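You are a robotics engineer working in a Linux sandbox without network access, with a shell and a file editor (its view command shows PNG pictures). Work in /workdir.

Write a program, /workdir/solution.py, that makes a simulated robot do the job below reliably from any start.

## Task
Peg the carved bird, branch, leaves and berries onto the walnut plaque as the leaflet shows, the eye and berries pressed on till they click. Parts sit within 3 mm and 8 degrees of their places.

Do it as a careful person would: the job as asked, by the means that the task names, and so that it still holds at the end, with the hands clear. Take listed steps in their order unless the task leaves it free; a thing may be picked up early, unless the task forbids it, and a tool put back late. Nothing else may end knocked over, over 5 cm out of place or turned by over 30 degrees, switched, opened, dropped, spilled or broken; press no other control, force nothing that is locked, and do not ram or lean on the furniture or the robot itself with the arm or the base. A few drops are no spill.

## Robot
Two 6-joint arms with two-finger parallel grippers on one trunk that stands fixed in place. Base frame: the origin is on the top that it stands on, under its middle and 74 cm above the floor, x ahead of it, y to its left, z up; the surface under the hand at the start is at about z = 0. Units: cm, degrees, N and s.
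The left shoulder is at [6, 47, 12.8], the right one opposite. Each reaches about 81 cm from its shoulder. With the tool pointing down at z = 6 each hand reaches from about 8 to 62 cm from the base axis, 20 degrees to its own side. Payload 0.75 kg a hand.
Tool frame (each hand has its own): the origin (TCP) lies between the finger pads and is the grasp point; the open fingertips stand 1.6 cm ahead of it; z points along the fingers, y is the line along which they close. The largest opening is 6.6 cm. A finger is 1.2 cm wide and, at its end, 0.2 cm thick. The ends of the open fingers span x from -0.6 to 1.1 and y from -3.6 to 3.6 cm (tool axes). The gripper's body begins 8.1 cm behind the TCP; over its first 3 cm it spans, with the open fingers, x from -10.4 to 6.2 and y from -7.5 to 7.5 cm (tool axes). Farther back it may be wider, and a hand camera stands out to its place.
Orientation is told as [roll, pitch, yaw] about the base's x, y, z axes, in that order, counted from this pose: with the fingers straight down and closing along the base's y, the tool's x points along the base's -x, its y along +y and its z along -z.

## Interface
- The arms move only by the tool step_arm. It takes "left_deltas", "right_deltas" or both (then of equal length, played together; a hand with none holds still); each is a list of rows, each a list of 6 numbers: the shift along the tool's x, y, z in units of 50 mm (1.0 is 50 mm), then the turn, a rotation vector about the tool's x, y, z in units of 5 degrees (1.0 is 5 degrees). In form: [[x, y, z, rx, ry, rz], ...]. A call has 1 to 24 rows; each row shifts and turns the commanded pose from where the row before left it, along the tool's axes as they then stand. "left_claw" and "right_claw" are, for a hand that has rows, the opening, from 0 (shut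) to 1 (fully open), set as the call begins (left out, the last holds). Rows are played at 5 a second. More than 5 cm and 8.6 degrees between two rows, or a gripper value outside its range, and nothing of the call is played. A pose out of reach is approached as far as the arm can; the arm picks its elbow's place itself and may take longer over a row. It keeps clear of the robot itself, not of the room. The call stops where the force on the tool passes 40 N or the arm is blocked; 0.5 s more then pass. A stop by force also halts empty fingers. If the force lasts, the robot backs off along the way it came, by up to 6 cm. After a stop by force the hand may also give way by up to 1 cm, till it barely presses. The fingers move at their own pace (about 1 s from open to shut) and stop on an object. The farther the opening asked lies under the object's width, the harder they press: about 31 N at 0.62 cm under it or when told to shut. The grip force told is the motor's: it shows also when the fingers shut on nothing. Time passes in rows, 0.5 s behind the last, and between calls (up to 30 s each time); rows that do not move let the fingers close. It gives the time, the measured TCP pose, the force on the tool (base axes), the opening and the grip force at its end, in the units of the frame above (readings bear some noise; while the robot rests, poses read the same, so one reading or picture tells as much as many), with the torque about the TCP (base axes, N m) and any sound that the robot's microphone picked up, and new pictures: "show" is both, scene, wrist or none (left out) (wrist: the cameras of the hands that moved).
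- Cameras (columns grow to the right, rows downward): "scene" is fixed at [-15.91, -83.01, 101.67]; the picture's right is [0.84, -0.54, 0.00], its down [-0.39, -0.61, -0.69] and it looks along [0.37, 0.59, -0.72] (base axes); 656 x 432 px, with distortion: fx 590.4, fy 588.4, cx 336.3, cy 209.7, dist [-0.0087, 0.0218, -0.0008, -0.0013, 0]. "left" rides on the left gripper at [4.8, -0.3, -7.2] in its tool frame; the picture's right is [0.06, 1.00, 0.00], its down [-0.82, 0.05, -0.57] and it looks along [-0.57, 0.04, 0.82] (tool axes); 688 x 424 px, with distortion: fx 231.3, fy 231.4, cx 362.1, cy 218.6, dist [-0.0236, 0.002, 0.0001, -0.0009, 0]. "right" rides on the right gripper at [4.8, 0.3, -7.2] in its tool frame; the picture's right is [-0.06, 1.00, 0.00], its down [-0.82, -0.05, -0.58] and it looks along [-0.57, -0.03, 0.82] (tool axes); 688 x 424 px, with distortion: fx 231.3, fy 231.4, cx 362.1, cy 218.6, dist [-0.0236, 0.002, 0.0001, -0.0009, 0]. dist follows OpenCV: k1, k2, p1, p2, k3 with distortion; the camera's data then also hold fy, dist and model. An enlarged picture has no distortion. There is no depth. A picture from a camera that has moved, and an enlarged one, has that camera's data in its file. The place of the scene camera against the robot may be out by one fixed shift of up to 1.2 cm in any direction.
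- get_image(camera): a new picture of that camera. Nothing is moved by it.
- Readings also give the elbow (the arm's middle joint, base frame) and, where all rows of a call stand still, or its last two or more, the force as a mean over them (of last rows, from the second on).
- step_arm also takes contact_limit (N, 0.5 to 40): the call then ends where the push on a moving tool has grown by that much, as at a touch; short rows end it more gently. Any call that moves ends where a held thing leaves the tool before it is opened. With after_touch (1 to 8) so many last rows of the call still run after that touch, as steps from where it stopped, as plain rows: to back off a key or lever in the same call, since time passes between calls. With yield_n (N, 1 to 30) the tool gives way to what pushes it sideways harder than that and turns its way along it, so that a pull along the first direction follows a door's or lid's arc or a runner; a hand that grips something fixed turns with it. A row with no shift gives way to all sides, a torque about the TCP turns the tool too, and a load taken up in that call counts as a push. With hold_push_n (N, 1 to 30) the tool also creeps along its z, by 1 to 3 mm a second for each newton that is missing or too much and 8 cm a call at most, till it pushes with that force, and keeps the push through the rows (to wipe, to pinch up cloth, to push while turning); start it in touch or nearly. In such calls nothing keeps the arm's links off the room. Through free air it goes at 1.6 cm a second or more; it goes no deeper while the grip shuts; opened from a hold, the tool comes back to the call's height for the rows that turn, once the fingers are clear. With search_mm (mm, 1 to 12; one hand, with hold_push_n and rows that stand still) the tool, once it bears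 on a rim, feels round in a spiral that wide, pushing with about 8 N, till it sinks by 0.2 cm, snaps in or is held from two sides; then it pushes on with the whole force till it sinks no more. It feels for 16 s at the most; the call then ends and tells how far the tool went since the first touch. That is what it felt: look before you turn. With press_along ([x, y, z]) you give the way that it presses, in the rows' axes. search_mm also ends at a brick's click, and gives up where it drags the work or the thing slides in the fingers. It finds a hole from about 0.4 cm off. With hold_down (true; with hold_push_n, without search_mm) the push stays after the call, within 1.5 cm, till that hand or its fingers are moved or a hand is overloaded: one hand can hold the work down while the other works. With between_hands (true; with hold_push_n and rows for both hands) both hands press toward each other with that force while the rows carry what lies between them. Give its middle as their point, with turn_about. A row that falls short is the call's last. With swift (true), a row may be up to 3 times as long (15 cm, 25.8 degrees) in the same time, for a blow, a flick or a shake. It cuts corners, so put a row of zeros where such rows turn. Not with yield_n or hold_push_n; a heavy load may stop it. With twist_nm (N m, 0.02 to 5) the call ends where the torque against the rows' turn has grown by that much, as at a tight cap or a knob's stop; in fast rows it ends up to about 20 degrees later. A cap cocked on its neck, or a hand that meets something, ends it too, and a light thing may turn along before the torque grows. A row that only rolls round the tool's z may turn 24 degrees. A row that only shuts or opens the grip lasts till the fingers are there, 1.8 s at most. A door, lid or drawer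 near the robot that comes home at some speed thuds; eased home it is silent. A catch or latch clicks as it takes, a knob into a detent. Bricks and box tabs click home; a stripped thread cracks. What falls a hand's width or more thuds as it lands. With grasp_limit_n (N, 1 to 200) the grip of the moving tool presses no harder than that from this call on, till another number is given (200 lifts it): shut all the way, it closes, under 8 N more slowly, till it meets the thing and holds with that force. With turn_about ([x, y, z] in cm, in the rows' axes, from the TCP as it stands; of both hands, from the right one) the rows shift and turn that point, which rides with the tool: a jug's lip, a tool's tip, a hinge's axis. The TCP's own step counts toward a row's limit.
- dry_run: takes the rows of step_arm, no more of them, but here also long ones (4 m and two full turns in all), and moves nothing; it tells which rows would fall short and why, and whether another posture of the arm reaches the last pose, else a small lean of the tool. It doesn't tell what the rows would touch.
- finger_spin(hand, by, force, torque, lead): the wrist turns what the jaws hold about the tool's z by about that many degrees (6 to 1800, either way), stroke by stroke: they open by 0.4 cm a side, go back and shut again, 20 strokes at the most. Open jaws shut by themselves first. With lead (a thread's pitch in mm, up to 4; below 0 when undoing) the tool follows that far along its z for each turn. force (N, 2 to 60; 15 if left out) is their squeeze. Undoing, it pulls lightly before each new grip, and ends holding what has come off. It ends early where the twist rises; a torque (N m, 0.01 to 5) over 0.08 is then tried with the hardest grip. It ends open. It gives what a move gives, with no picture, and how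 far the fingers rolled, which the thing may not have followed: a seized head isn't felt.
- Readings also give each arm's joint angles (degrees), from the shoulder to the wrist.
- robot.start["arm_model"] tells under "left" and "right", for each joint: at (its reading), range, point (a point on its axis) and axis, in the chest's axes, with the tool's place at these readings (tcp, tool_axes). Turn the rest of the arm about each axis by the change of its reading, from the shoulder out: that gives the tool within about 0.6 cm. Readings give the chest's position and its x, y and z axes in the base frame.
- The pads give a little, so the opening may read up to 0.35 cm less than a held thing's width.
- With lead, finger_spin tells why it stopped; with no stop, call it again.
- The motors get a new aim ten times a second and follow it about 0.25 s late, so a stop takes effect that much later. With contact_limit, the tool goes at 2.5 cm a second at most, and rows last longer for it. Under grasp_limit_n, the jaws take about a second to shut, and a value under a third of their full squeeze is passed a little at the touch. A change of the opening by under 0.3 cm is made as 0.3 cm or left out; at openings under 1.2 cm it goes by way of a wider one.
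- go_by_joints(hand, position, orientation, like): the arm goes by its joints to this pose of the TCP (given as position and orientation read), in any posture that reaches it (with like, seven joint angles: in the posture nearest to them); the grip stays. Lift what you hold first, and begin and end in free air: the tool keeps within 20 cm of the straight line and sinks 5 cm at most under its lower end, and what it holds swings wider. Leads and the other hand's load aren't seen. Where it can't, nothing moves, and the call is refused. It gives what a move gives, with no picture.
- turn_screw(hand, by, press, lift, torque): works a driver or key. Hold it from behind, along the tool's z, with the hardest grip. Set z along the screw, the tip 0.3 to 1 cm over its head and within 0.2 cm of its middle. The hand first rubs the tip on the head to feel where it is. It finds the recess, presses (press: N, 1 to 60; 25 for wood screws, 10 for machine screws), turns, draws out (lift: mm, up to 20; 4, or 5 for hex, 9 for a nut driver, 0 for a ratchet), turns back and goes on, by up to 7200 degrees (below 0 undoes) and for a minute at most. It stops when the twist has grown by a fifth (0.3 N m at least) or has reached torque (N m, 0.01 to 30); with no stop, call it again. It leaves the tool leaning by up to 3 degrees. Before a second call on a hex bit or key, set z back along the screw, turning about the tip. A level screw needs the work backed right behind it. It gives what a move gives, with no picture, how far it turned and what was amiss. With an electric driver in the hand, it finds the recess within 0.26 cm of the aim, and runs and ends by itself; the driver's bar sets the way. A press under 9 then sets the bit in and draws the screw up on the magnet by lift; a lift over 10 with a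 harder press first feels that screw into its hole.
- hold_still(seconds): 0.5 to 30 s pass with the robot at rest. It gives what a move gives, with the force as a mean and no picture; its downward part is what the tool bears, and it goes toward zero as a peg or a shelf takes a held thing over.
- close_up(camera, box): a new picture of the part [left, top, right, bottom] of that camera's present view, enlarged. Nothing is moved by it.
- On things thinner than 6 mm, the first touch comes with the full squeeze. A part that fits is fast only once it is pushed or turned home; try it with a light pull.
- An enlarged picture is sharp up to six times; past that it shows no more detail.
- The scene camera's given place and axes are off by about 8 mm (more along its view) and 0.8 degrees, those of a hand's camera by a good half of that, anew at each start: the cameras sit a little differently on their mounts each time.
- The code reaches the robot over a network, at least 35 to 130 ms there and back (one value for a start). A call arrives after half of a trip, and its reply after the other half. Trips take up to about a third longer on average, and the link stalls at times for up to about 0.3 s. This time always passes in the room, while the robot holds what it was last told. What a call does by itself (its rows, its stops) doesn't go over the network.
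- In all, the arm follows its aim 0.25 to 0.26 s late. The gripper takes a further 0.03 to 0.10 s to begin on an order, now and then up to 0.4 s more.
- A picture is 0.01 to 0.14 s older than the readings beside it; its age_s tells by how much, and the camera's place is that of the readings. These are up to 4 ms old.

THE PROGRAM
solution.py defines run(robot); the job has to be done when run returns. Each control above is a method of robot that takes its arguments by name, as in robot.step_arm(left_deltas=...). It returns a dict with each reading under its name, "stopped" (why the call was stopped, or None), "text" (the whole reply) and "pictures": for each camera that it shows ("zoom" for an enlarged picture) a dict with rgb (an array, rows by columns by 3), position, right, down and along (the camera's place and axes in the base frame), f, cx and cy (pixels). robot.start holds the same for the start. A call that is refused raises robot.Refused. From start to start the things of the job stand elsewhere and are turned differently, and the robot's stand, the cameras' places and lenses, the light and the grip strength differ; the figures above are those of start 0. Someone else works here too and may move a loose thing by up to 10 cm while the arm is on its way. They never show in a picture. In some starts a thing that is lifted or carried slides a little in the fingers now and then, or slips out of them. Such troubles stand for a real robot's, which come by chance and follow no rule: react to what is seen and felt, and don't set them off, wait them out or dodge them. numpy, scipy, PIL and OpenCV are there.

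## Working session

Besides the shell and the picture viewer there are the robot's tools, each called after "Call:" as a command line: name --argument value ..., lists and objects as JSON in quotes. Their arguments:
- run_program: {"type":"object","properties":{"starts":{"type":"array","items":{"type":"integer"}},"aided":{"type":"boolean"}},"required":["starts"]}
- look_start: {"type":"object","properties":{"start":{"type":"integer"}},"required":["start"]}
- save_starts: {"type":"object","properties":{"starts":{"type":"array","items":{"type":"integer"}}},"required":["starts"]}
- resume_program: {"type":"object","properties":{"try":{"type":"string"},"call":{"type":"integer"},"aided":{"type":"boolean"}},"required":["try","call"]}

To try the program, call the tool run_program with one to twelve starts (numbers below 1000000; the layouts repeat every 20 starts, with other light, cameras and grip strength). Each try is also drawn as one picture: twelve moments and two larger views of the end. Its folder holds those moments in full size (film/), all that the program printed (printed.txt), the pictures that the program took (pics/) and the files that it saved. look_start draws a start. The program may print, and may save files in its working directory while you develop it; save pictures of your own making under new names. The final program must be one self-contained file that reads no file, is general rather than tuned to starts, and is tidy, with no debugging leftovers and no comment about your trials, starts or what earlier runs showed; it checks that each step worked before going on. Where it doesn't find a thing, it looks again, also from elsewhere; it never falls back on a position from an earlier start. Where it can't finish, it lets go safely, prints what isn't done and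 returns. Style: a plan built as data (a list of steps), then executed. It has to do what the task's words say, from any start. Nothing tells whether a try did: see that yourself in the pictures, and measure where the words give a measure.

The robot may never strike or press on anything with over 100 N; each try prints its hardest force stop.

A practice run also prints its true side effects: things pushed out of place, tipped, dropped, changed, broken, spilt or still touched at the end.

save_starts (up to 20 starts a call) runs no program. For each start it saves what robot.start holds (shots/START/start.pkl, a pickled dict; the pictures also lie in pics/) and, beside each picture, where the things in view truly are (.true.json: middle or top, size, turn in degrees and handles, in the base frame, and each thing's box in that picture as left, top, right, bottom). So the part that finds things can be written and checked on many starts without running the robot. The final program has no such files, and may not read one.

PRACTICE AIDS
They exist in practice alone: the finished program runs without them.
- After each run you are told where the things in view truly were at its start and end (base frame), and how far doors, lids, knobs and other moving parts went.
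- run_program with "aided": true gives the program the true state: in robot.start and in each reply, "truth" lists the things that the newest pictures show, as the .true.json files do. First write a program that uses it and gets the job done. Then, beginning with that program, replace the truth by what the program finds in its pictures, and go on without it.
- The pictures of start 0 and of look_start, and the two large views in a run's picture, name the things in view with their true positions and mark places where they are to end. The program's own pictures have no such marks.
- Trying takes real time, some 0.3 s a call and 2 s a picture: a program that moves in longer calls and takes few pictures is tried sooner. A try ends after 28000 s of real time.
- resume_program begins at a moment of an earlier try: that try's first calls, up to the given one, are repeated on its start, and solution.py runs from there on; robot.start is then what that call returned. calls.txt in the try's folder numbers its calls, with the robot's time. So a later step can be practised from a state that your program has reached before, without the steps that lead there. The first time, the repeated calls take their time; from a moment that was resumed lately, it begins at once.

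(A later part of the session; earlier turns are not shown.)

```bash
cd /workdir && cat src/85_skills.py; cat devtools.py e10.py build.sh
```

```text
# --------------------------------------------------------------------------------- handling parts

# Weights for following a part: one that lies or sits level, one that may lean, and one between the fingers.
LEVEL = pose_weight(0.15, 0.1 * DEG, 2 * DEG)
LEANING = pose_weight(0.3, 4 * DEG, 5 * DEG)
HELD_FAST = np.diag(1 / np.r_[0.3, 0.3, 0.015, np.radians([0.05, 0.1, 5])] ** 2)
HELD_SLID = np.diag(1 / np.r_[0.3, 0.3, 0.3, np.radians([0.1, 5, 5])] ** 2)
# Where the hand aims, beside the place that it sees, in its successive goes at a peg: tool x, tool y and yaw.
PEG_TRIALS = [(0, 0, 0), (0, 0, 0), (0.11, 0, 2), (-0.11, 0, -2), (0, 0.1, -2), (0, -0.1, 2), (0.22, 0, 0), (-0.22, 0, 0)]


@dataclass
class Hold:
    """A part between an arm's fingers, posed in the tool's frame."""
    arm: Arm
    part: Part
    pose: np.ndarray
    width: float

    @property
    def kind(self):
        return self.part.kind

    @property
    def lost(self):
        return self.arm.opening < 0.5 * min(self.width, 1.6)


def check_hold(worker, hold):
    """See how the part now sits between the fingers."""
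    arm, kind = hold.arm, hold.kind
    if hold.lost:
        raise Setback("the part is not between the fingers")
    frame = np.kron(np.eye(2), hold.pose[:3, :3])
    T, score, view = worker.track(arm, kind, arm.tool @ hold.pose, frame.T @ HELD_FAST @ frame, frame.T @ HELD_SLID @ frame)
    if score < 0.65:
        slides = [shift(x, 0, z) @ about(FINGERTIP - 0.4 * UP, [0, pitch * DEG, 0])
                  for x, z, pitch in product((-0.5, 0, 0.5), (-0.3, 0, 0.4), range(-36, 37, 18))]
        seen, better = max((fit_part(view, kind, arm.fingers @ slide @ hold.pose, LEANING, FAR_REACHES[1:]) for slide in slides),
                           key=lambda fit: fit[1])
        log('slid?', better, tw(inv(hold.pose) @ inv(arm.fingers) @ seen))  #DEV
        if better > score + 0.2:
            T, score = view.camera @ seen, better
            mark(view, kind, seen)  #DEV
    if score < 0.45:
        raise Setback("the part was not seen between the fingers")
    hold.pose = inv(arm.tool) @ T


def come_over(worker, part, step):
    """Choose a move, bring the hand over the part and see it from there; gives the move."""
    TAG[0] = 'over'  #DEV
    for _ in range(3):
        planner = Planner(worker.arms, worker.bench, part, step)
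        move = planner.next_move()
        if move is None:
            part.urgent, part.score = False, 0.9 * part.score
            raise Setback("there is no way to take the part")
        log('MOVE', step.name, move.cost, move.arm.side, 'final' if move.final else where(step.kind, move.end), tw(move.grip.tool), move.grip.opening)  #DEV
        worker.use(move.arm)
        worker.fly(move.arm, shift(0, 0, 3.5) @ move.start @ move.grip.tool)
        level = abs(move.start[2, 2]) > 0.999 or part.kind.round
        part.pose, score, _ = worker.track(move.arm, part.kind, move.start, LEVEL if level else LEANING, LEANING)
        if score < 0.45:
            part.pose = move.start
            raise Setback("the part is no longer where it was seen")
        change, move.start = twist(inv(move.start) @ part.pose), part.pose
        if (np.linalg.norm(change[:3]) < 0.3 and np.linalg.norm(change[3:]) < 6 * DEG
                or strain(move.arm, part.pose @ move.grip.tool, move.grip.hull, planner.heights) < np.inf):
            return move
    raise Setback("the part's pose is not clear")


def pick(worker, part, move):
    """Take the part and lift it a little."""
    TAG[0] = 'pick'  #DEV
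    arm, grip = move.arm, move.grip
    goal = move.start @ grip.tool
    part.urgent = True
    arm.set_opening(grip.opening)
    arm.go(shift(*2.2 * approach(goal)) @ goal, 1.0)
    arm.centre(goal, FINGERTIP, 0.12)
    if arm.lower(goal, FINGERTIP, 0, 5) > 0.4:
        raise Setback("the fingers met something beside the part")
    arm.centre(goal, FINGERTIP, 0.15)
    arm.set_opening(0)
    log('gripped', arm.opening, 'of', grip.width, tw(inv(goal) @ arm.tool))  #DEV
    held = inv(arm.tool) @ move.start
    held[1, 3] = inv(grip.tool)[1, 3]
    worker.hold = hold = Hold(arm, part, held, grip.width)
    arm.go(shift(0, 0, 2.5) @ arm.tool, 1.0)
    check_hold(worker, hold)
    return hold


def let_go(worker, arm):
    arm.relax()
    arm.set_opening(arm.opening + 2 * FINGER_ROOMS[0])
    worker.hold = None
    arm.go(shift(0, 0, 3.5) @ arm.tool, 1.0)
    arm.set_opening(WIDEST)


def carry(worker, hold, T):
    worker.fly(hold.arm, T @ inv(hold.pose), apply(hold.pose, hold.kind.shape.corners), hold.part)


def set_down(worker, hold, end):
    """Lay the held part, which hangs over this pose, on the mat."""
    TAG[0] = 'down'  #DEV
    arm, goal = hold.arm, end @ inv(hold.pose)
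    arm.go(shift(0, 0, 1.2) @ goal, 1.0)
    left = arm.lower(goal, hold.pose[:3, 3], -0.25, 2.5)
    log('set down', left, arm.force)  #DEV
    hold.part.pose = arm.tool @ hold.pose
    let_go(worker, arm)


def put_aside(worker, hold):
    """Lay the held part on a free spot of the mat, with the hand leaning as it does now."""
    arm, planner = hold.arm, Planner(worker.arms, worker.bench, hold.part)
    hanging, hull = arm.tool @ hold.pose, hand_hull(round(hold.width, 1))
    for spot, yaw in product(planner.spots(), np.radians([0, 45, -45, 90, -90, 135, -135, 180])):
        end = resting(hold.kind, spot, turn([0, 0, yaw]) @ hanging[:3, :3])
        if planner.is_free(end) and strain(arm, shift(0, 0, 0.6) @ end @ inv(hold.pose), hull, planner.heights) < np.inf:
            carry(worker, hold, shift(0, 0, 2.5) @ end)
            return set_down(worker, hold, end)
    raise Failure("there is no room to lay the part down")


def aim_at_peg(worker, hold, step, place):
    """The tool's pose that seats the held part, from a fresh look at the part and the plaque."""
    check_hold(worker, hold)
    goal = worker.locate_plaque(hold.arm, hold) @ place @ inv(hold.pose)
    heights = worker.bench.heights(hold.part, step)
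    if strain(hold.arm, shift(0, 0, 0.25) @ goal, hand_hull(round(hold.width, 1)), heights) == np.inf:
        raise Setback("the part has slid too far in the fingers")
    return goal


def peg(worker, hold, step, place):
    """Set the held part on its peg and push it home."""
    TAG[0] = 'peg'  #DEV
    arm, clicks = hold.arm, hold.arm.clicks
    carry(worker, hold, shift(0, 0, step.peg + 2.5) @ worker.bench.plaque @ place)
    goal = aim_at_peg(worker, hold, step, place)
    for x, y, yaw in PEG_TRIALS:
        arm.go(shift(0, 0, step.peg + 1.0) @ goal, 1.0)
        goal = aim_at_peg(worker, hold, step, place)
        point = apply(hold.pose, lift(np.mean(step.kind.holes, 0), 0))
        aside = lift(goal[:2, :2] @ [x, y], 0)
        aim = shift(*aside) @ about(apply(goal, point), UP * yaw * DEG * (len(step.kind.holes) == 1)) @ goal
        arm.lower(aim, point, step.peg + 0.25, 4)
        arm.centre(aim, point, 0.05)
        arm.lower(aim, point, step.peg - 0.2, 3)
        left = arm.lower(aim, point, -0.5, 7, slack=0.12)
        log('entered', step.name, (x, y, yaw), left, np.round((apply(goal, point) - apply(arm.tool, point)) * 10, 1), arm.force)  #DEV
        if step.click and arm.clicks == clicks and left < 0.5:
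            left = arm.lower(aim, point, -0.8, 30, slack=0.12)
            log('pushed', left, arm.force, arm.clicks - clicks)  #DEV
        if arm.clicks > clicks or left < (0 if step.click else 0.25):
            hold.part.pose = worker.bench.plaque @ place
            return let_go(worker, arm)
        arm.relax()
    raise Setback("the part would not go onto its peg")


def press(worker, step, T):
    """Press the part at this pose down onto its peg with the shut fingertips."""
    TAG[0] = 'press'  #DEV
    top = apply(T, [*np.mean(step.kind.holes, 0), step.kind.shape.size[2]])
    heights = worker.bench.heights(covering=step)
    tools = [hand_pose(top, yaw * DEG, lean * DEG) @ shift(*-FINGERTIP) for lean in (0, 15, -15) for yaw in range(0, 360, 30)]
    cost, _, arm, goal = min((strain(arm, shift(0, 0, 0.6) @ tool, hand_hull(0), heights) + 9 * (1 + tool[2, 2]), rank, arm, tool)
                             for rank, (arm, tool) in enumerate(product(worker.arms_for(top), tools)))
    if cost == np.inf:
        raise Setback("the part cannot be pressed")
    worker.use(arm)
    worker.fly(arm, shift(0, 0, 3) @ goal)
    seen, score, _ = worker.track(arm, step.kind, T, LEVEL, LEANING)
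    if score > 0.45:
        goal = shift(*(seen - T)[:3, 3]) @ goal
    arm.set_opening(0)
    arm.lower(goal, FINGERTIP, 0.4, 4)
    arm.centre(goal, FINGERTIP, 0.08)
    left = arm.lower(goal, FINGERTIP, -1.3, 30 if step.click else 8, slack=0.05)
    log('pressed', left, arm.force)  #DEV
    let_go(worker, arm)


def seat_error(worker, step, place):
    """How the step's part sits, as a twist from its place; None where the busy arm's camera does not see it there."""
    TAG[0] = 'verify'  #DEV
    seat = worker.locate_plaque(worker.busy) @ place
    T, score, _ = worker.track(worker.busy, step.kind, seat, LEVEL, LEANING)
    return twist(inv(seat) @ T) if score > 0.4 else None


def settle(worker, step, part, place, clicks):
    """Make sure that the part sits home on its peg, pressing it where it does not; tells whether it does."""
    for presses in range(4):
        error = seat_error(worker, step, place)
        if error is None or np.hypot(*error[:2]) > 0.3 or np.linalg.norm(error[3:5]) > 12 * DEG:
            return False
        home = error[2] < 0.22 and np.hypot(*error[:2]) < 0.25
        if home and (not step.click or worker.clicks > clicks or presses == 3):
            worker.bench.loose.remove(part)
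            worker.bench.placed[step.name] = Part(step.kind, place @ flat_pose(*error[:2], 0, error[5]))
            return True
        if presses < 3:
            press(worker, step, worker.bench.plaque @ place @ from_twist(error))
    return False


def recover(worker):
    """Leave the busy hand empty, open and clear of the bench."""
    TAG[0] = 'recover'  #DEV
    for _ in range(3):
        try:
            arm, hold = worker.busy, worker.hold
            if hold:
                arm.set_opening(0)
                hold.part.pose = arm.tool @ hold.pose
                hold.part.pose[2, 3] += worker.bench.floor(hold.part.middle) + 0.7 - hold.part.middle[2]
            if hold and not hold.lost:
                put_aside(worker, hold)
            else:
                worker.hold = None
                arm.go(shift(0, 0, 2.5) @ arm.tool, 1.0)
                arm.set_opening(WIDEST)
            return
        except Setback as setback:
            log('RECOVER FAILED', setback)  #DEV
            continue
    raise Failure("the hand cannot get clear")


def fit_step(worker, step):
    """Bring one part to its place, trying again after setbacks."""
    bench, clicks = worker.bench, worker.clicks
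    for _ in range(16):
        try:
            if bench.plaque_lost:
                worker.find_plaque()
            part, place = worker.find(step.kind), bench.place_of(step)
            off = inv(bench.plaque @ place) @ part.pose
            if np.hypot(*off[:2, 3]) < 0.35 and tilt_of(off) < 12 * DEG and (step.kind.round or abs(yaw_of(off)) < 8 * DEG):
                if settle(worker, step, part, place @ flat_pose(0, 0, 0, yaw_of(off) * step.kind.round), clicks):
                    return log('DONE', step.name)
                if worker.clicks > clicks:
                    continue
            move = come_over(worker, part, step)
            hold = pick(worker, part, move)
            if move.final:
                place = inv(bench.plaque) @ move.end
                peg(worker, hold, step, place)
                if settle(worker, step, part, place, clicks):
                    return log('DONE', step.name)
                log('NOT IN PLACE')  #DEV
            else:
                carry(worker, hold, shift(0, 0, 2.5) @ move.end)
                check_hold(worker, hold)
                set_down(worker, hold, move.end)
        except Setback as setback:
            log('SETBACK', setback)  #DEV
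            recover(worker)
    raise Failure("there were too many setbacks")
import pickle
np.set_printoptions(precision=2,suppress=True,linewidth=200)
SHOTS=[];TAG=[''];EXTRA={};VERBOSE=0;TRACE=0;CALLS=[0];NOW=[0]
def keep(arm,view,reply):
    CALLS[0]+=1
    p=dict(reply['pictures']['zoom']);p['rgb']=cv2.imencode('.png',p['rgb'][...,::-1])[1]
    p.update(tag=TAG[0],hand=arm.side,camera=view.camera,fingers=arm.fingers,opening=arm.opening,truth=reply.get('truth'),q=arm.q,extra=dict(EXTRA),mat=arm.mat,call=CALLS[0],fits=[])
    view.s=p;SHOTS.append(p)
def dump(robot,**k): pickle.dump((SHOTS,dict({k:v for k,v in robot.start.items() if k!='pictures'},**k)),open('shots.pkl','wb'))
LOG=open('log.txt','w')
def log(*a): print(f'[{CALLS[0]} s{len(SHOTS)-1} {NOW[0]:.0f}s]',*[round(float(x),2) if isinstance(x,(float,np.floating)) else x for x in a],file=LOG,flush=True)
def odd(arm,reply):
    CALLS[0]+=1;NOW[0]=reply['time_s']
    ls=[l for l in reply['text'].split('\n') if l and not l.startswith(('left','right','chest','time_s','hardest','stops so','stopped in'))]
    if (ls or reply.get('stopped')) and reply['time_s']>0: log('REPLY',reply.get('stopped'),ls,np.round(arm.q/DEG) if reply.get('stopped') else '')
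def trace(arm,what,error,goal=None):
    if TRACE: log('  ',what,np.round(error*10,1),'' if goal is None else np.round(turn_vector(goal[:3,:3]@arm.tool[:3,:3].T)/DEG,1),arm.force,'lag',np.round((arm.aim-arm.q)/DEG,1))
def tw(T): x=twist(T);return f'{np.round(x[:3]*10,1)}mm {np.round(x[3:]/DEG,1)}deg'
def where(kind,T): return f'{kind.name} at {np.round(apply(T,kind.shape.middle),1)} yaw {np.arctan2(T[1,0],T[0,0])/DEG:.0f} tilt {tilt_of(T)/DEG:.0f}'
def mark(view,kind,T,prior=None): view.s["prior"]=prior;view.s['fits'].append((kind if isinstance(kind,str) else kind.name,T))
def run(robot):
    global TRACE
    fails=[]
    try:
        arms=[Arm(robot,s) for s in('left','right')]
        TAG[0]='cal';bench=Bench(calibrate(arms));w=Worker(arms,bench);w.survey(0)
        for step in PLAN:
            TRACE=step.name in('eye',)
            try: fit_step(w,step)
            except Failure as e:
                log('GAVE UP',step.name,e);fails.append(step.name)
                if step.name=='body' or len(fails)>2: break
        w.use(None)
    finally:
        dump(robot);print('FAILS',fails)
#!/bin/bash
# build.sh [extra files] : concatenates src into solution.py
cd /workdir; cat src/*.py "$@" > solution.py
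```

```bash
cd /workdir && cat src/40_shape.py src/42_kinds.py src/44_track.py
```

```text
# ------------------------------------------------------------------------------- seeing the parts

GRAZING = 0.22


class Shape:
    """A solid made of stacked rings (counter-clockwise, lowest first), with samples along its edges."""

    def __init__(self, rings, rounded=False):
        self.rings = rings
        self.corners = rings.reshape(-1, 3)
        self.middle = (self.corners.min(0) + self.corners.max(0)) / 2
        self.size = np.ptp(self.corners, axis=0)
        index = np.arange(len(self.corners)).reshape(rings.shape[:2])
        beside = np.roll(index, -1, 1)
        self.quads = np.stack([index[:-1], beside[:-1], beside[1:], index[1:]], -1).reshape(-1, 4)
        a, b, c, d = self.corners[self.quads.T]
        walls = unit(np.cross(c - a, d - b)).reshape(len(rings) - 1, -1, 3)
        level = np.broadcast_to(UP, walls[:1].shape)
        faces = np.concatenate([-level, walls, level])
        starts, ends = np.r_[index, index[:-1]].ravel(), np.r_[beside, index[1:]].ravel()
        pairs = np.stack([np.r_[faces[:-1], np.roll(walls, 1, 1)], np.r_[faces[1:], walls]], 2).reshape(-1, 2, 3)
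        spans = self.corners[ends] - self.corners[starts]
        step = np.clip(self.size.max() / 40, 0.07, 0.16)
        counts = np.maximum(np.rint(np.linalg.norm(spans, axis=1) / step).astype(int), 1)
        edge = np.repeat(np.arange(len(counts)), counts)
        along = np.concatenate([(np.arange(count) + 0.5) / count for count in counts])
        self.points = self.corners[starts][edge] + spans[edge] * along[:, None]
        self.tangents, self.faces = unit(spans)[edge], pairs[edge]
        self.sharp = (self.faces[:, 0] * self.faces[:, 1]).sum(1) < 0.8
        self.glossy = rounded & (self.faces[..., 2] < 0.01)
        if rounded:
            self.sharp &= np.maximum(starts, ends)[edge] < index[-1, 0]

    def draw(self, size, pixels):
        """The solid's silhouette, given the pixels of its corners."""
        pixels = np.rint(np.clip(pixels, -9000, 9000) * 16).astype(np.int32)
        mask = np.zeros(size, np.uint8)
        for quad in pixels[self.quads]:
            cv2.fillConvexPoly(mask, quad, 1, shift=4)
        for cap in pixels.reshape(len(self.rings), -1, 2)[[0, -1]]:
            cv2.fillPoly(mask, [cap], 1, shift=4)
        return mask

    def mask(self, view, T):
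        return self.draw(view.hidden.shape, view.project(apply(T, self.corners)))

    def edges(self, view, T):
        """The samples on the outline and on creases in view: index, pixel, outward normal, is on the outline.

        A wall that is seen at a grazing angle mirrors its surroundings, so its crease counts as the outline.
        """
        front = (self.faces * unit(inv(T)[:3, 3] - self.points)[:, None]).sum(2)
        shown = (front > GRAZING * self.glossy).sum(1)
        outermost = front.prod(1) < 0
        chosen = np.flatnonzero((outermost & (shown == 1)) | (self.sharp & (shown > 0) & (
            np.where(self.glossy, 1, front).min(1) > 0.15)))
        points, outline = self.points[chosen], shown[chosen] == 1
        pixels, normals = image_normals(view, T, points, self.tangents[chosen])
        outward = view.project(apply(T, points + 0.01 * self.faces[chosen].sum(1))) - pixels
        normals *= np.sign((outward * normals).sum(1))[:, None]
        seen = view.shows(pixels) & (~outermost[chosen] | view.shows(pixels + 2 * normals, self.mask(view, T), 0))
        return chosen[seen], pixels[seen], normals[seen], outline[seen]


def carving(polygon, wall, rise=0.25):
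    """A flat part with upright walls and a rounded top; its outline cuts the polygon's blunt corners."""
    polygon = np.array(polygon, float)[::-1]
    outline = []
    for before, corner, after in zip(np.roll(polygon, 1, 0), polygon, np.roll(polygon, -1, 0)):
        blunt = unit(corner - before) @ unit(after - corner) > 0.45
        outline += [corner + (before - corner) / 4, corner + (after - corner) / 4] if blunt else [corner]
    inward = unit(np.roll(outline, -1, 0) - outline)[:, ::-1] * [-1, 1]
    before = np.roll(inward, 1, 0)
    mitre = (inward + before) / (1 + (inward * before).sum(1, keepdims=True))
    return Shape(np.array([lift(outline, 0), lift(outline, wall), lift(outline + 0.25 * mitre, wall + rise)]), True)


def bead(profile):
    """A turned part, from its radius at each height."""
    angles = np.arange(28) * 2 * np.pi / 28
    return Shape(np.array([lift(radius * np.c_[np.cos(angles), np.sin(angles)], z) for radius, z in profile]))


@dataclass(eq=False)
class Kind:
    """A kind of part.  Its own frame has the origin under the grip point and x along the part's length."""
    name: str
    shape: Shape
    tone: tuple          # its tone less the mat's
    spread: tuple        # how much that varies
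    holes: list          # x, y of the holes in its underside
    rolls: tuple = (0, 180, 90, -90)      # the ways it can lie, in degrees about x
    round: bool = False
    grip_points: tuple = (-0.6, 0, 0.6)   # where along x the fingers may take it


def own(place, points):
    """Points of the plaque's plane in the frame of the part that has this place."""
    return apply(inv(place), lift(points, 0))[:, :2]


BODY_HEIGHT = 1.6
BRANCH_PLACE = flat_pose(-5.0, -3.36, 0, 7.2 * DEG)
TAIL_PLACE = flat_pose(2.1, -4.4, 0, -73 * DEG)
BODY_PLACE = flat_pose(-0.61, 1.59, 0, -68 * DEG)
WING_PLACE = flat_pose(0.0, -0.44, 0, -59.4 * DEG)
WING_PEG, WING_HOLE = (0.269, 1.726), (0.096, -0.165)
WING_OUTLINE = [(1.587, -3.099), (-0.101, -2.11), (-1.123, -0.677), (-1.518, 0.546), (-1.301, 1.736),
                (-0.388, 2.128), (0.613, 1.417), (1.511, -0.1), (1.802, -1.691)]

BRANCH = Kind("branch", carving(own(BRANCH_PLACE, INLAYS["branch"]), 1.23), (0.28, 0.24, 0.45), (0.11, 0.12, 0.35),
              own(BRANCH_PLACE, [(-8.658, -4.177), (-2.439, -3.029)]), grip_points=(-2.2, -1, 0, 1, 2.2))
TAIL = Kind("tail", carving(own(TAIL_PLACE, INLAYS["tail"]), 1.1), (0.49, 0.29, -0.2), (0.1, 0.13, 0.4),
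            own(TAIL_PLACE, [(2.171, -4.789)]))
BODY = Kind("body", carving(own(BODY_PLACE, INLAYS["body"]), 1.23), (0.12, -0.02, 0.6), (0.09, 0.08, 0.35),
            own(BODY_PLACE, [(-1.811, 4.884), (0.179, 0.225)]), (0, 180))
WING = Kind("wing", carving(own(WING_PLACE, WING_OUTLINE), 1.0), (0.8, 0.07, -0.55), (0.22, 0.14, 0.6),
            own(WING_PLACE, [WING_HOLE]))
LEAF = Kind("leaf", carving(LEAF_INLAY, 1.1), (-0.05, 0.48, 0.1), (0.1, 0.2, 0.6), [(-0.05, 0)])
EYE = Kind("eye", bead([(0.5, 0), (0.5, 0.75), (0.3, 1.0)]), (0.0, -0.25, -0.95), (0.2, 0.16, 0.45),
           [(0, 0)], (0, 90, 180), True, (0,))
BERRY = Kind("berry", bead([(0.7, 0), (0.8, 0.2), (0.8, 1.05), (0.6, 1.47), (0.25, 1.59)]), (0.95, -0.05, -0.55),
             (0.35, 0.14, 0.7), [(0, 0)], (0, 90), True, (0,))
KINDS = [BRANCH, TAIL, BODY, WING, LEAF, EYE, BERRY]


@dataclass(eq=False)
class Step:
    """One part of the leaflet: where it belongs on the plaque, or on the earlier step that carries its peg."""
    name: str
    kind: Kind
    place: np.ndarray
    peg: float = 0.9     # height of its peg
    on: str = None
    click: bool = False


def on_body(x, y):
    return inv(BODY_PLACE) @ shift(x, y, BODY_HEIGHT)


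PLAN = [
    Step("branch", BRANCH, BRANCH_PLACE),
    Step("tail", TAIL, TAIL_PLACE),
    Step("body", BODY, BODY_PLACE),
    Step("wing", WING, on_body(*WING_PEG) @ shift(*-np.array(WING_HOLE), 0) @ WING_PLACE, peg=0.7, on="body"),
    Step("eye", EYE, on_body(-1.718, 6.343), peg=0.5, on="body", click=True),
    *[Step(f"leaf {i + 1}", LEAF, flat_pose(x, y, 0, yaw * DEG)) for i, (x, y, yaw) in enumerate(LEAF_PLACES)],
    *[Step(f"berry {i + 1}", BERRY, shift(x, y, 0), click=True)
      for i, (x, y) in enumerate([(-5.058, -6.785), (4.697, 1.224), (5.387, -2.185)])],
]


EDGE_GAIN = np.array([1.5, 1.2, 0.5], np.float32)
# How far an edge is sought in each round of a fit.
NEAR_REACHES = (0.12, 0.08, 0.06)
FAR_REACHES = (0.5, 0.35, 0.25, 0.15, 0.1, 0.06)


def likeness(tones, tone, spread):
    return np.exp(-0.5 * (((tones - tone) / spread) ** 2).sum(-1)).astype(np.float32)


def edge_field(layers, floor):
    """Each pixel's edge as a vector at twice its angle, of a length near one where the edge is clear."""
    gx, gy = (np.atleast_3d(cv2.Sobel(layers, -1, *order, scale=1 / 8)) for order in ((1, 0), (0, 1)))
    xx, yy, xy = (gx * gx).sum(2), (gy * gy).sum(2), (gx * gy).sum(2)
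    return np.dstack([xx - yy, 2 * xy]) / (xx + yy + floor ** 2)[..., None]


@lru_cache(maxsize=None)
def templates(kind, roll, scale):
    """For each yaw of a part that lies with this roll: its rotation, and its face and edges as seen from above."""
    half, fine, result = int((kind.shape.size.max() / 2 + 0.9) * scale), 4, []
    for yaw in range(0, 360, 360 if kind.round and roll != 90 else 30 if kind.round else 6 if half > 4 * scale else 10):
        rotation = turn([0, 0, yaw * DEG]) @ turn([roll * DEG, 0, 0])
        corners = (kind.shape.corners - kind.shape.middle) @ rotation.T
        face = kind.shape.draw((fine * (2 * half + 1),) * 2, (corners[:, :2] * scale + half + 0.5) * fine - 0.5)
        face = cv2.resize(face.astype(np.float32), None, fx=1 / fine, fy=1 / fine, interpolation=cv2.INTER_AREA)
        edges, face = edge_field(face, 0.3), cv2.erode(face, np.ones((2, 2)))
        result.append((rotation, face / face.sum(), edges / np.linalg.norm(edges, axis=2).sum()))
    return result


class Overhead:
    """A view redrawn as seen from straight above, on the level z."""

    def __init__(self, view, low, high, z, scale, allowed, on_rim=None):
        self.view, self.scale = view, scale
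        self.grid = lift(np.stack(np.meshgrid(*(np.arange(a, b, 1 / scale) for a, b in zip(low, high))), -1), z)
        X = apply(inv(view.camera), self.grid)
        pixels = view.project(X)
        self.seen = view.shows(pixels) & (X[..., 2] > 1) & allowed(self.grid)
        blur = max(0.7, 0.4 * view.f / (view.camera[2, 3] - z) / scale)
        self.tones = sample(cv2.GaussianBlur(view.tones, (0, 0), blur), pixels) - view.mat.astype(np.float32)
        self.edges = edge_field(self.tones * EDGE_GAIN, 0.02) * self.seen[..., None]
        if on_rim:
            self.edges[on_rim(self.grid)] = 0

    def spot(self, kind, roll, count):
        """The best places for a part with this roll: score, middle and rotation of each."""
        like = np.sqrt(likeness(self.tones, kind.tone, kind.spread)) * self.seen
        options = templates(kind, roll, self.scale)
        half = len(options[0][1]) // 2
        left, top, width, height = cv2.boundingRect((cv2.blur(like, (3, 3)) > 0.4).astype(np.uint8))
        if not width:
            return []
        like, edges = (cv2.copyMakeBorder(layer, *[half] * 4, cv2.BORDER_CONSTANT)[
            top:top + height + 2 * half, left:left + width + 2 * half] for layer in (like, self.edges))
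        scores = np.array([cv2.matchTemplate(like, face, cv2.TM_CCORR) * cv2.matchTemplate(edges, outline, cv2.TM_CCORR)
                           for _, face, outline in options])
        best, found = scores.max(0), []
        for _ in range(count):
            row, column = np.unravel_index(best.argmax(), best.shape)
            rotation = options[scores[:, row, column].argmax()][0]
            found.append((best[row, column], self.grid[top + row, left + column], rotation))
            cv2.circle(best, (int(column), int(row)), int(0.45 * kind.shape.size.max() * self.scale), -1, -1)
        return found


def match_edges(view, kind, T, reach):
    """Look for a part's edges within reach of where this pose puts them; also tells which samples are outline."""
    index, pixels, normals, outline = kind.shape.edges(view, T)
    reach = max(2.0, reach * view.f / np.linalg.norm(T[:3, 3]))
    step = max(0.5, reach / 12)
    offsets = np.arange(-reach - 5 * step, reach + 5.1 * step, step)
    line = pixels[:, None] + normals[:, None] * offsets[:, None]
    tones = sum(sample(view.tones, line + k * (1 + step) * normals[:, None, ::-1] * [1, -1]) for k in (-1, 0, 1)) / 3
    change = 10 * np.linalg.norm(gaussian_filter1d(tones, 2, axis=1, order=1) * EDGE_GAIN, axis=2)
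    like = likeness(gaussian_filter1d(tones, 1, axis=1) - view.mat, kind.tone, np.multiply(kind.spread, (1.3, 1.3, 3)))
    inner, outer = np.roll(like, 4, 1), np.roll(like, -4, 1)
    fitting = (0.15 + inner) * np.where(outline[:, None], 1.2 - np.minimum(outer / (inner + 0.05), 1), 0.2 + outer)
    score = np.minimum(change, 0.5 + 0.3 * change) * fitting * np.exp(-0.5 * (offsets / reach) ** 2)
    place, _ = peak(change, score * (abs(offsets) < reach + step))
    strength = change[np.arange(len(place)), np.rint(place).astype(int)]
    found = pixels + normals * (offsets[0] + step * place)[:, None]
    sigmas = np.where(outline, 1.0, 2.0) * np.clip(0.3 / (strength + 1e-6), 0.7, 2)
    good = (strength > 0.1) & view.shows(found)
    return Matches(kind.shape.points[index], found, normals, np.where(good, sigmas, np.inf)), outline


def axes(pixels):
    """The two main directions of a cloud of pixels."""
    return np.linalg.eigh(np.cov(pixels.T))[1].T if len(pixels) > 2 else np.eye(2)


def fit_part(view, kind, T, weight, reaches):
    """Refine a part's pose in the camera's frame; gives it with a score from 0 to 1."""
    prior = T
    for reach in reaches:
        matches, _ = match_edges(view, kind, T, reach)
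        T, _ = solve_pose(view, T, matches, prior, weight, max(1, 0.4 * reach * view.f / np.linalg.norm(T[:3, 3])))
    matches, outline = match_edges(view, kind, T, 0.06)
    tolerance = max(0.8, 0.015 * view.f / np.linalg.norm(T[:3, 3]))
    fits = np.isfinite(matches.sigmas) / (1 + (matches.errors(view, T) / tolerance) ** 4)
    sides = [outline & (matches.normals @ way > 0.7) for way in np.r_[axes(matches.pixels), -axes(matches.pixels)]]
    weakest = min([fits[side].mean() for side in sides if side.sum() > 4], default=0)
    inside = cv2.erode(kind.shape.mask(view, T), np.ones((5, 5))) > view.hidden
    like = likeness(view.tones[inside][::7] - view.mat, kind.tone, np.multiply(kind.spread, (1.3, 1.3, 3))) > 0.1
    return T, fits[outline].sum() / max(outline.sum(), 25) * min(1, 0.6 + 0.7 * weakest) * min(1, like.sum() / (0.7 * len(like) + 1))


def hole_contrast(view, kind, T):
    """How much darker the part's holes look than the face around them, or None where they face away."""
    if unit(inv(T)[:3, 3] - kind.shape.middle)[2] > -0.3:
        return None
    circle = np.c_[np.cos(np.arange(8) * np.pi / 4), np.sin(np.arange(8) * np.pi / 4)]
    rim = min(0.62, 0.42 * kind.shape.size[1])
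    inside, around = (sample(view.tones[..., 2], view.project(apply(T, lift(
        np.array(kind.holes)[:, None] + radius * circle, 0)))) for radius in (0.3 * rim, rim))
    return np.median(around) - np.median(inside)


def follow_part(view, kind, T, steady, loose):
    """Fit a part that should be at about this pose, with the loose weight only where that fits much better."""
    fits = [(*fit_part(view, kind, T, weight, reaches), handicap)
            for weight, reaches, handicap in ((steady, NEAR_REACHES, 0), (steady, FAR_REACHES, 0.03),
                                              (loose, NEAR_REACHES, 0.08), (loose, FAR_REACHES, 0.12))]
    return max(fits, key=lambda fit: fit[1] - fit[2])[:2]


def about(point, rotation):
    return shift(*point) @ pose(turn(rotation)) @ shift(*-np.asarray(point))


def levelled(kind, T):
    """The same pose made exactly level, if it is nearly so."""
    up = np.sign(T[2, 2]) * T[:3, 2]
    return about(apply(T, kind.shape.middle), np.cross(up, UP)) @ T if up[2] > np.cos(5.5 * DEG) else T


def read_part(view, kind, near, span, bench):
    """Try each way in which a part can lie near this point; gives the best score and pose."""
    def fitted(guess, handicap=0.0):
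        T, score = fit_part(view, kind, inv(view.camera) @ guess, pose_weight(0.3, 4 * DEG, 10 * DEG), FAR_REACHES)
        hole = hole_contrast(view, kind, T)
        if VERBOSE: print('   ',round(score,2),hole and round(hole,2),np.round(apply(view.camera@T,kind.shape.middle),2),round(tilt_of(view.camera@T)/DEG),round(np.arctan2(*(view.camera@T)[1::-1,0])/DEG))  #DEV
        return score - handicap + (0 if hole is None else np.clip(hole - 0.25, -0.2, 0.2)), view.camera @ T

    low, high = (near[:2] + sign * (span + kind.shape.size.max() / 2 + 0.5) for sign in (-1, 1))
    overhead = Overhead(view, low, high, bench.floor(near) + 0.7 * kind.shape.size[2], 12 if kind.round else 6,
                        bench.open_ground(True), bench.on_rim)
    guesses = []
    for roll in kind.rolls:
        for score, middle, rotation in overhead.spot(kind, roll, 1):
            middle = view.toward(middle, bench.floor(middle) + np.ptp(kind.shape.corners @ rotation[2]) / 2)
            yaws = [0, 180] if not kind.round else [0, 60, 120, 180, 240, 300] if roll == 90 else [0]
            guesses += [(score, pose(turn([0, 0, yaw * DEG]) @ rotation, middle) @ shift(*-kind.shape.middle))
                        for yaw in yaws]
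    guesses = [guess for score, guess in guesses if score > 0.6 * max(score for score, _ in guesses)]
    results = [fitted(guess) for guess in guesses]
    if not kind.round and 0.1 < max([score for score, _ in results], default=0) < 0.9:
        for guess, way, lean in product(guesses, np.radians(np.arange(0, 360, 60)), np.radians([16, 32])):
            middle = apply(guess, kind.shape.middle)
            if abs(guess[2, 2]) > 0.9:
                raised = shift(*view.toward(middle, middle[2] + 1.5 * lean) - middle)
                results.append(fitted(raised @ about(middle, lean * np.array([np.cos(way), np.sin(way), 0])) @ guess, 0.03))
    score, T = max(results, key=lambda result: result[0], default=(0, None))
    return score, T if T is None else levelled(kind, T)


def fit_assembly(view, T, placed):
    """Refine the plaque's pose in the camera's frame by its inlay and its parts; also gives the share found."""
    samples, prior, hidden = line_samples(plaque_lines(placed)), T, view.hidden
    for reach in (0.4, 0.3, 0.2, 0.12, 0.1):
        masks = {name: grown(part.kind.shape.mask(view, T @ part.pose), 2) for name, part in placed.items()}
        lines, count = match_lines(view, T, samples, reach, np.max([hidden, *masks.values()], 0))
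        groups = [lines]
        for name, part in placed.items():
            if masks[name].any():
                view.hidden = np.max([hidden] + [mask for other, mask in masks.items() if other != name], 0)
                matches, outline = match_edges(view, part.kind, T @ part.pose, reach)
                groups.append(Matches(apply(part.pose, matches.points)[outline], matches.pixels[outline],
                                      matches.normals[outline], 2 * matches.sigmas[outline]))
                count += outline.sum()
        view.hidden = hidden
        matches = Matches.join(groups)
        T, _ = solve_pose(view, T, matches, prior, pose_weight(0.2, 0.3 * DEG, 0.6 * DEG),
                          max(1, 0.4 * reach * view.f / np.linalg.norm(T[:3, 3])))
    view.dev = matches  #DEV
    return T, ((abs(matches.errors(view, T)) < 1.2) & np.isfinite(matches.sigmas)).sum() / max(count, 40)
```

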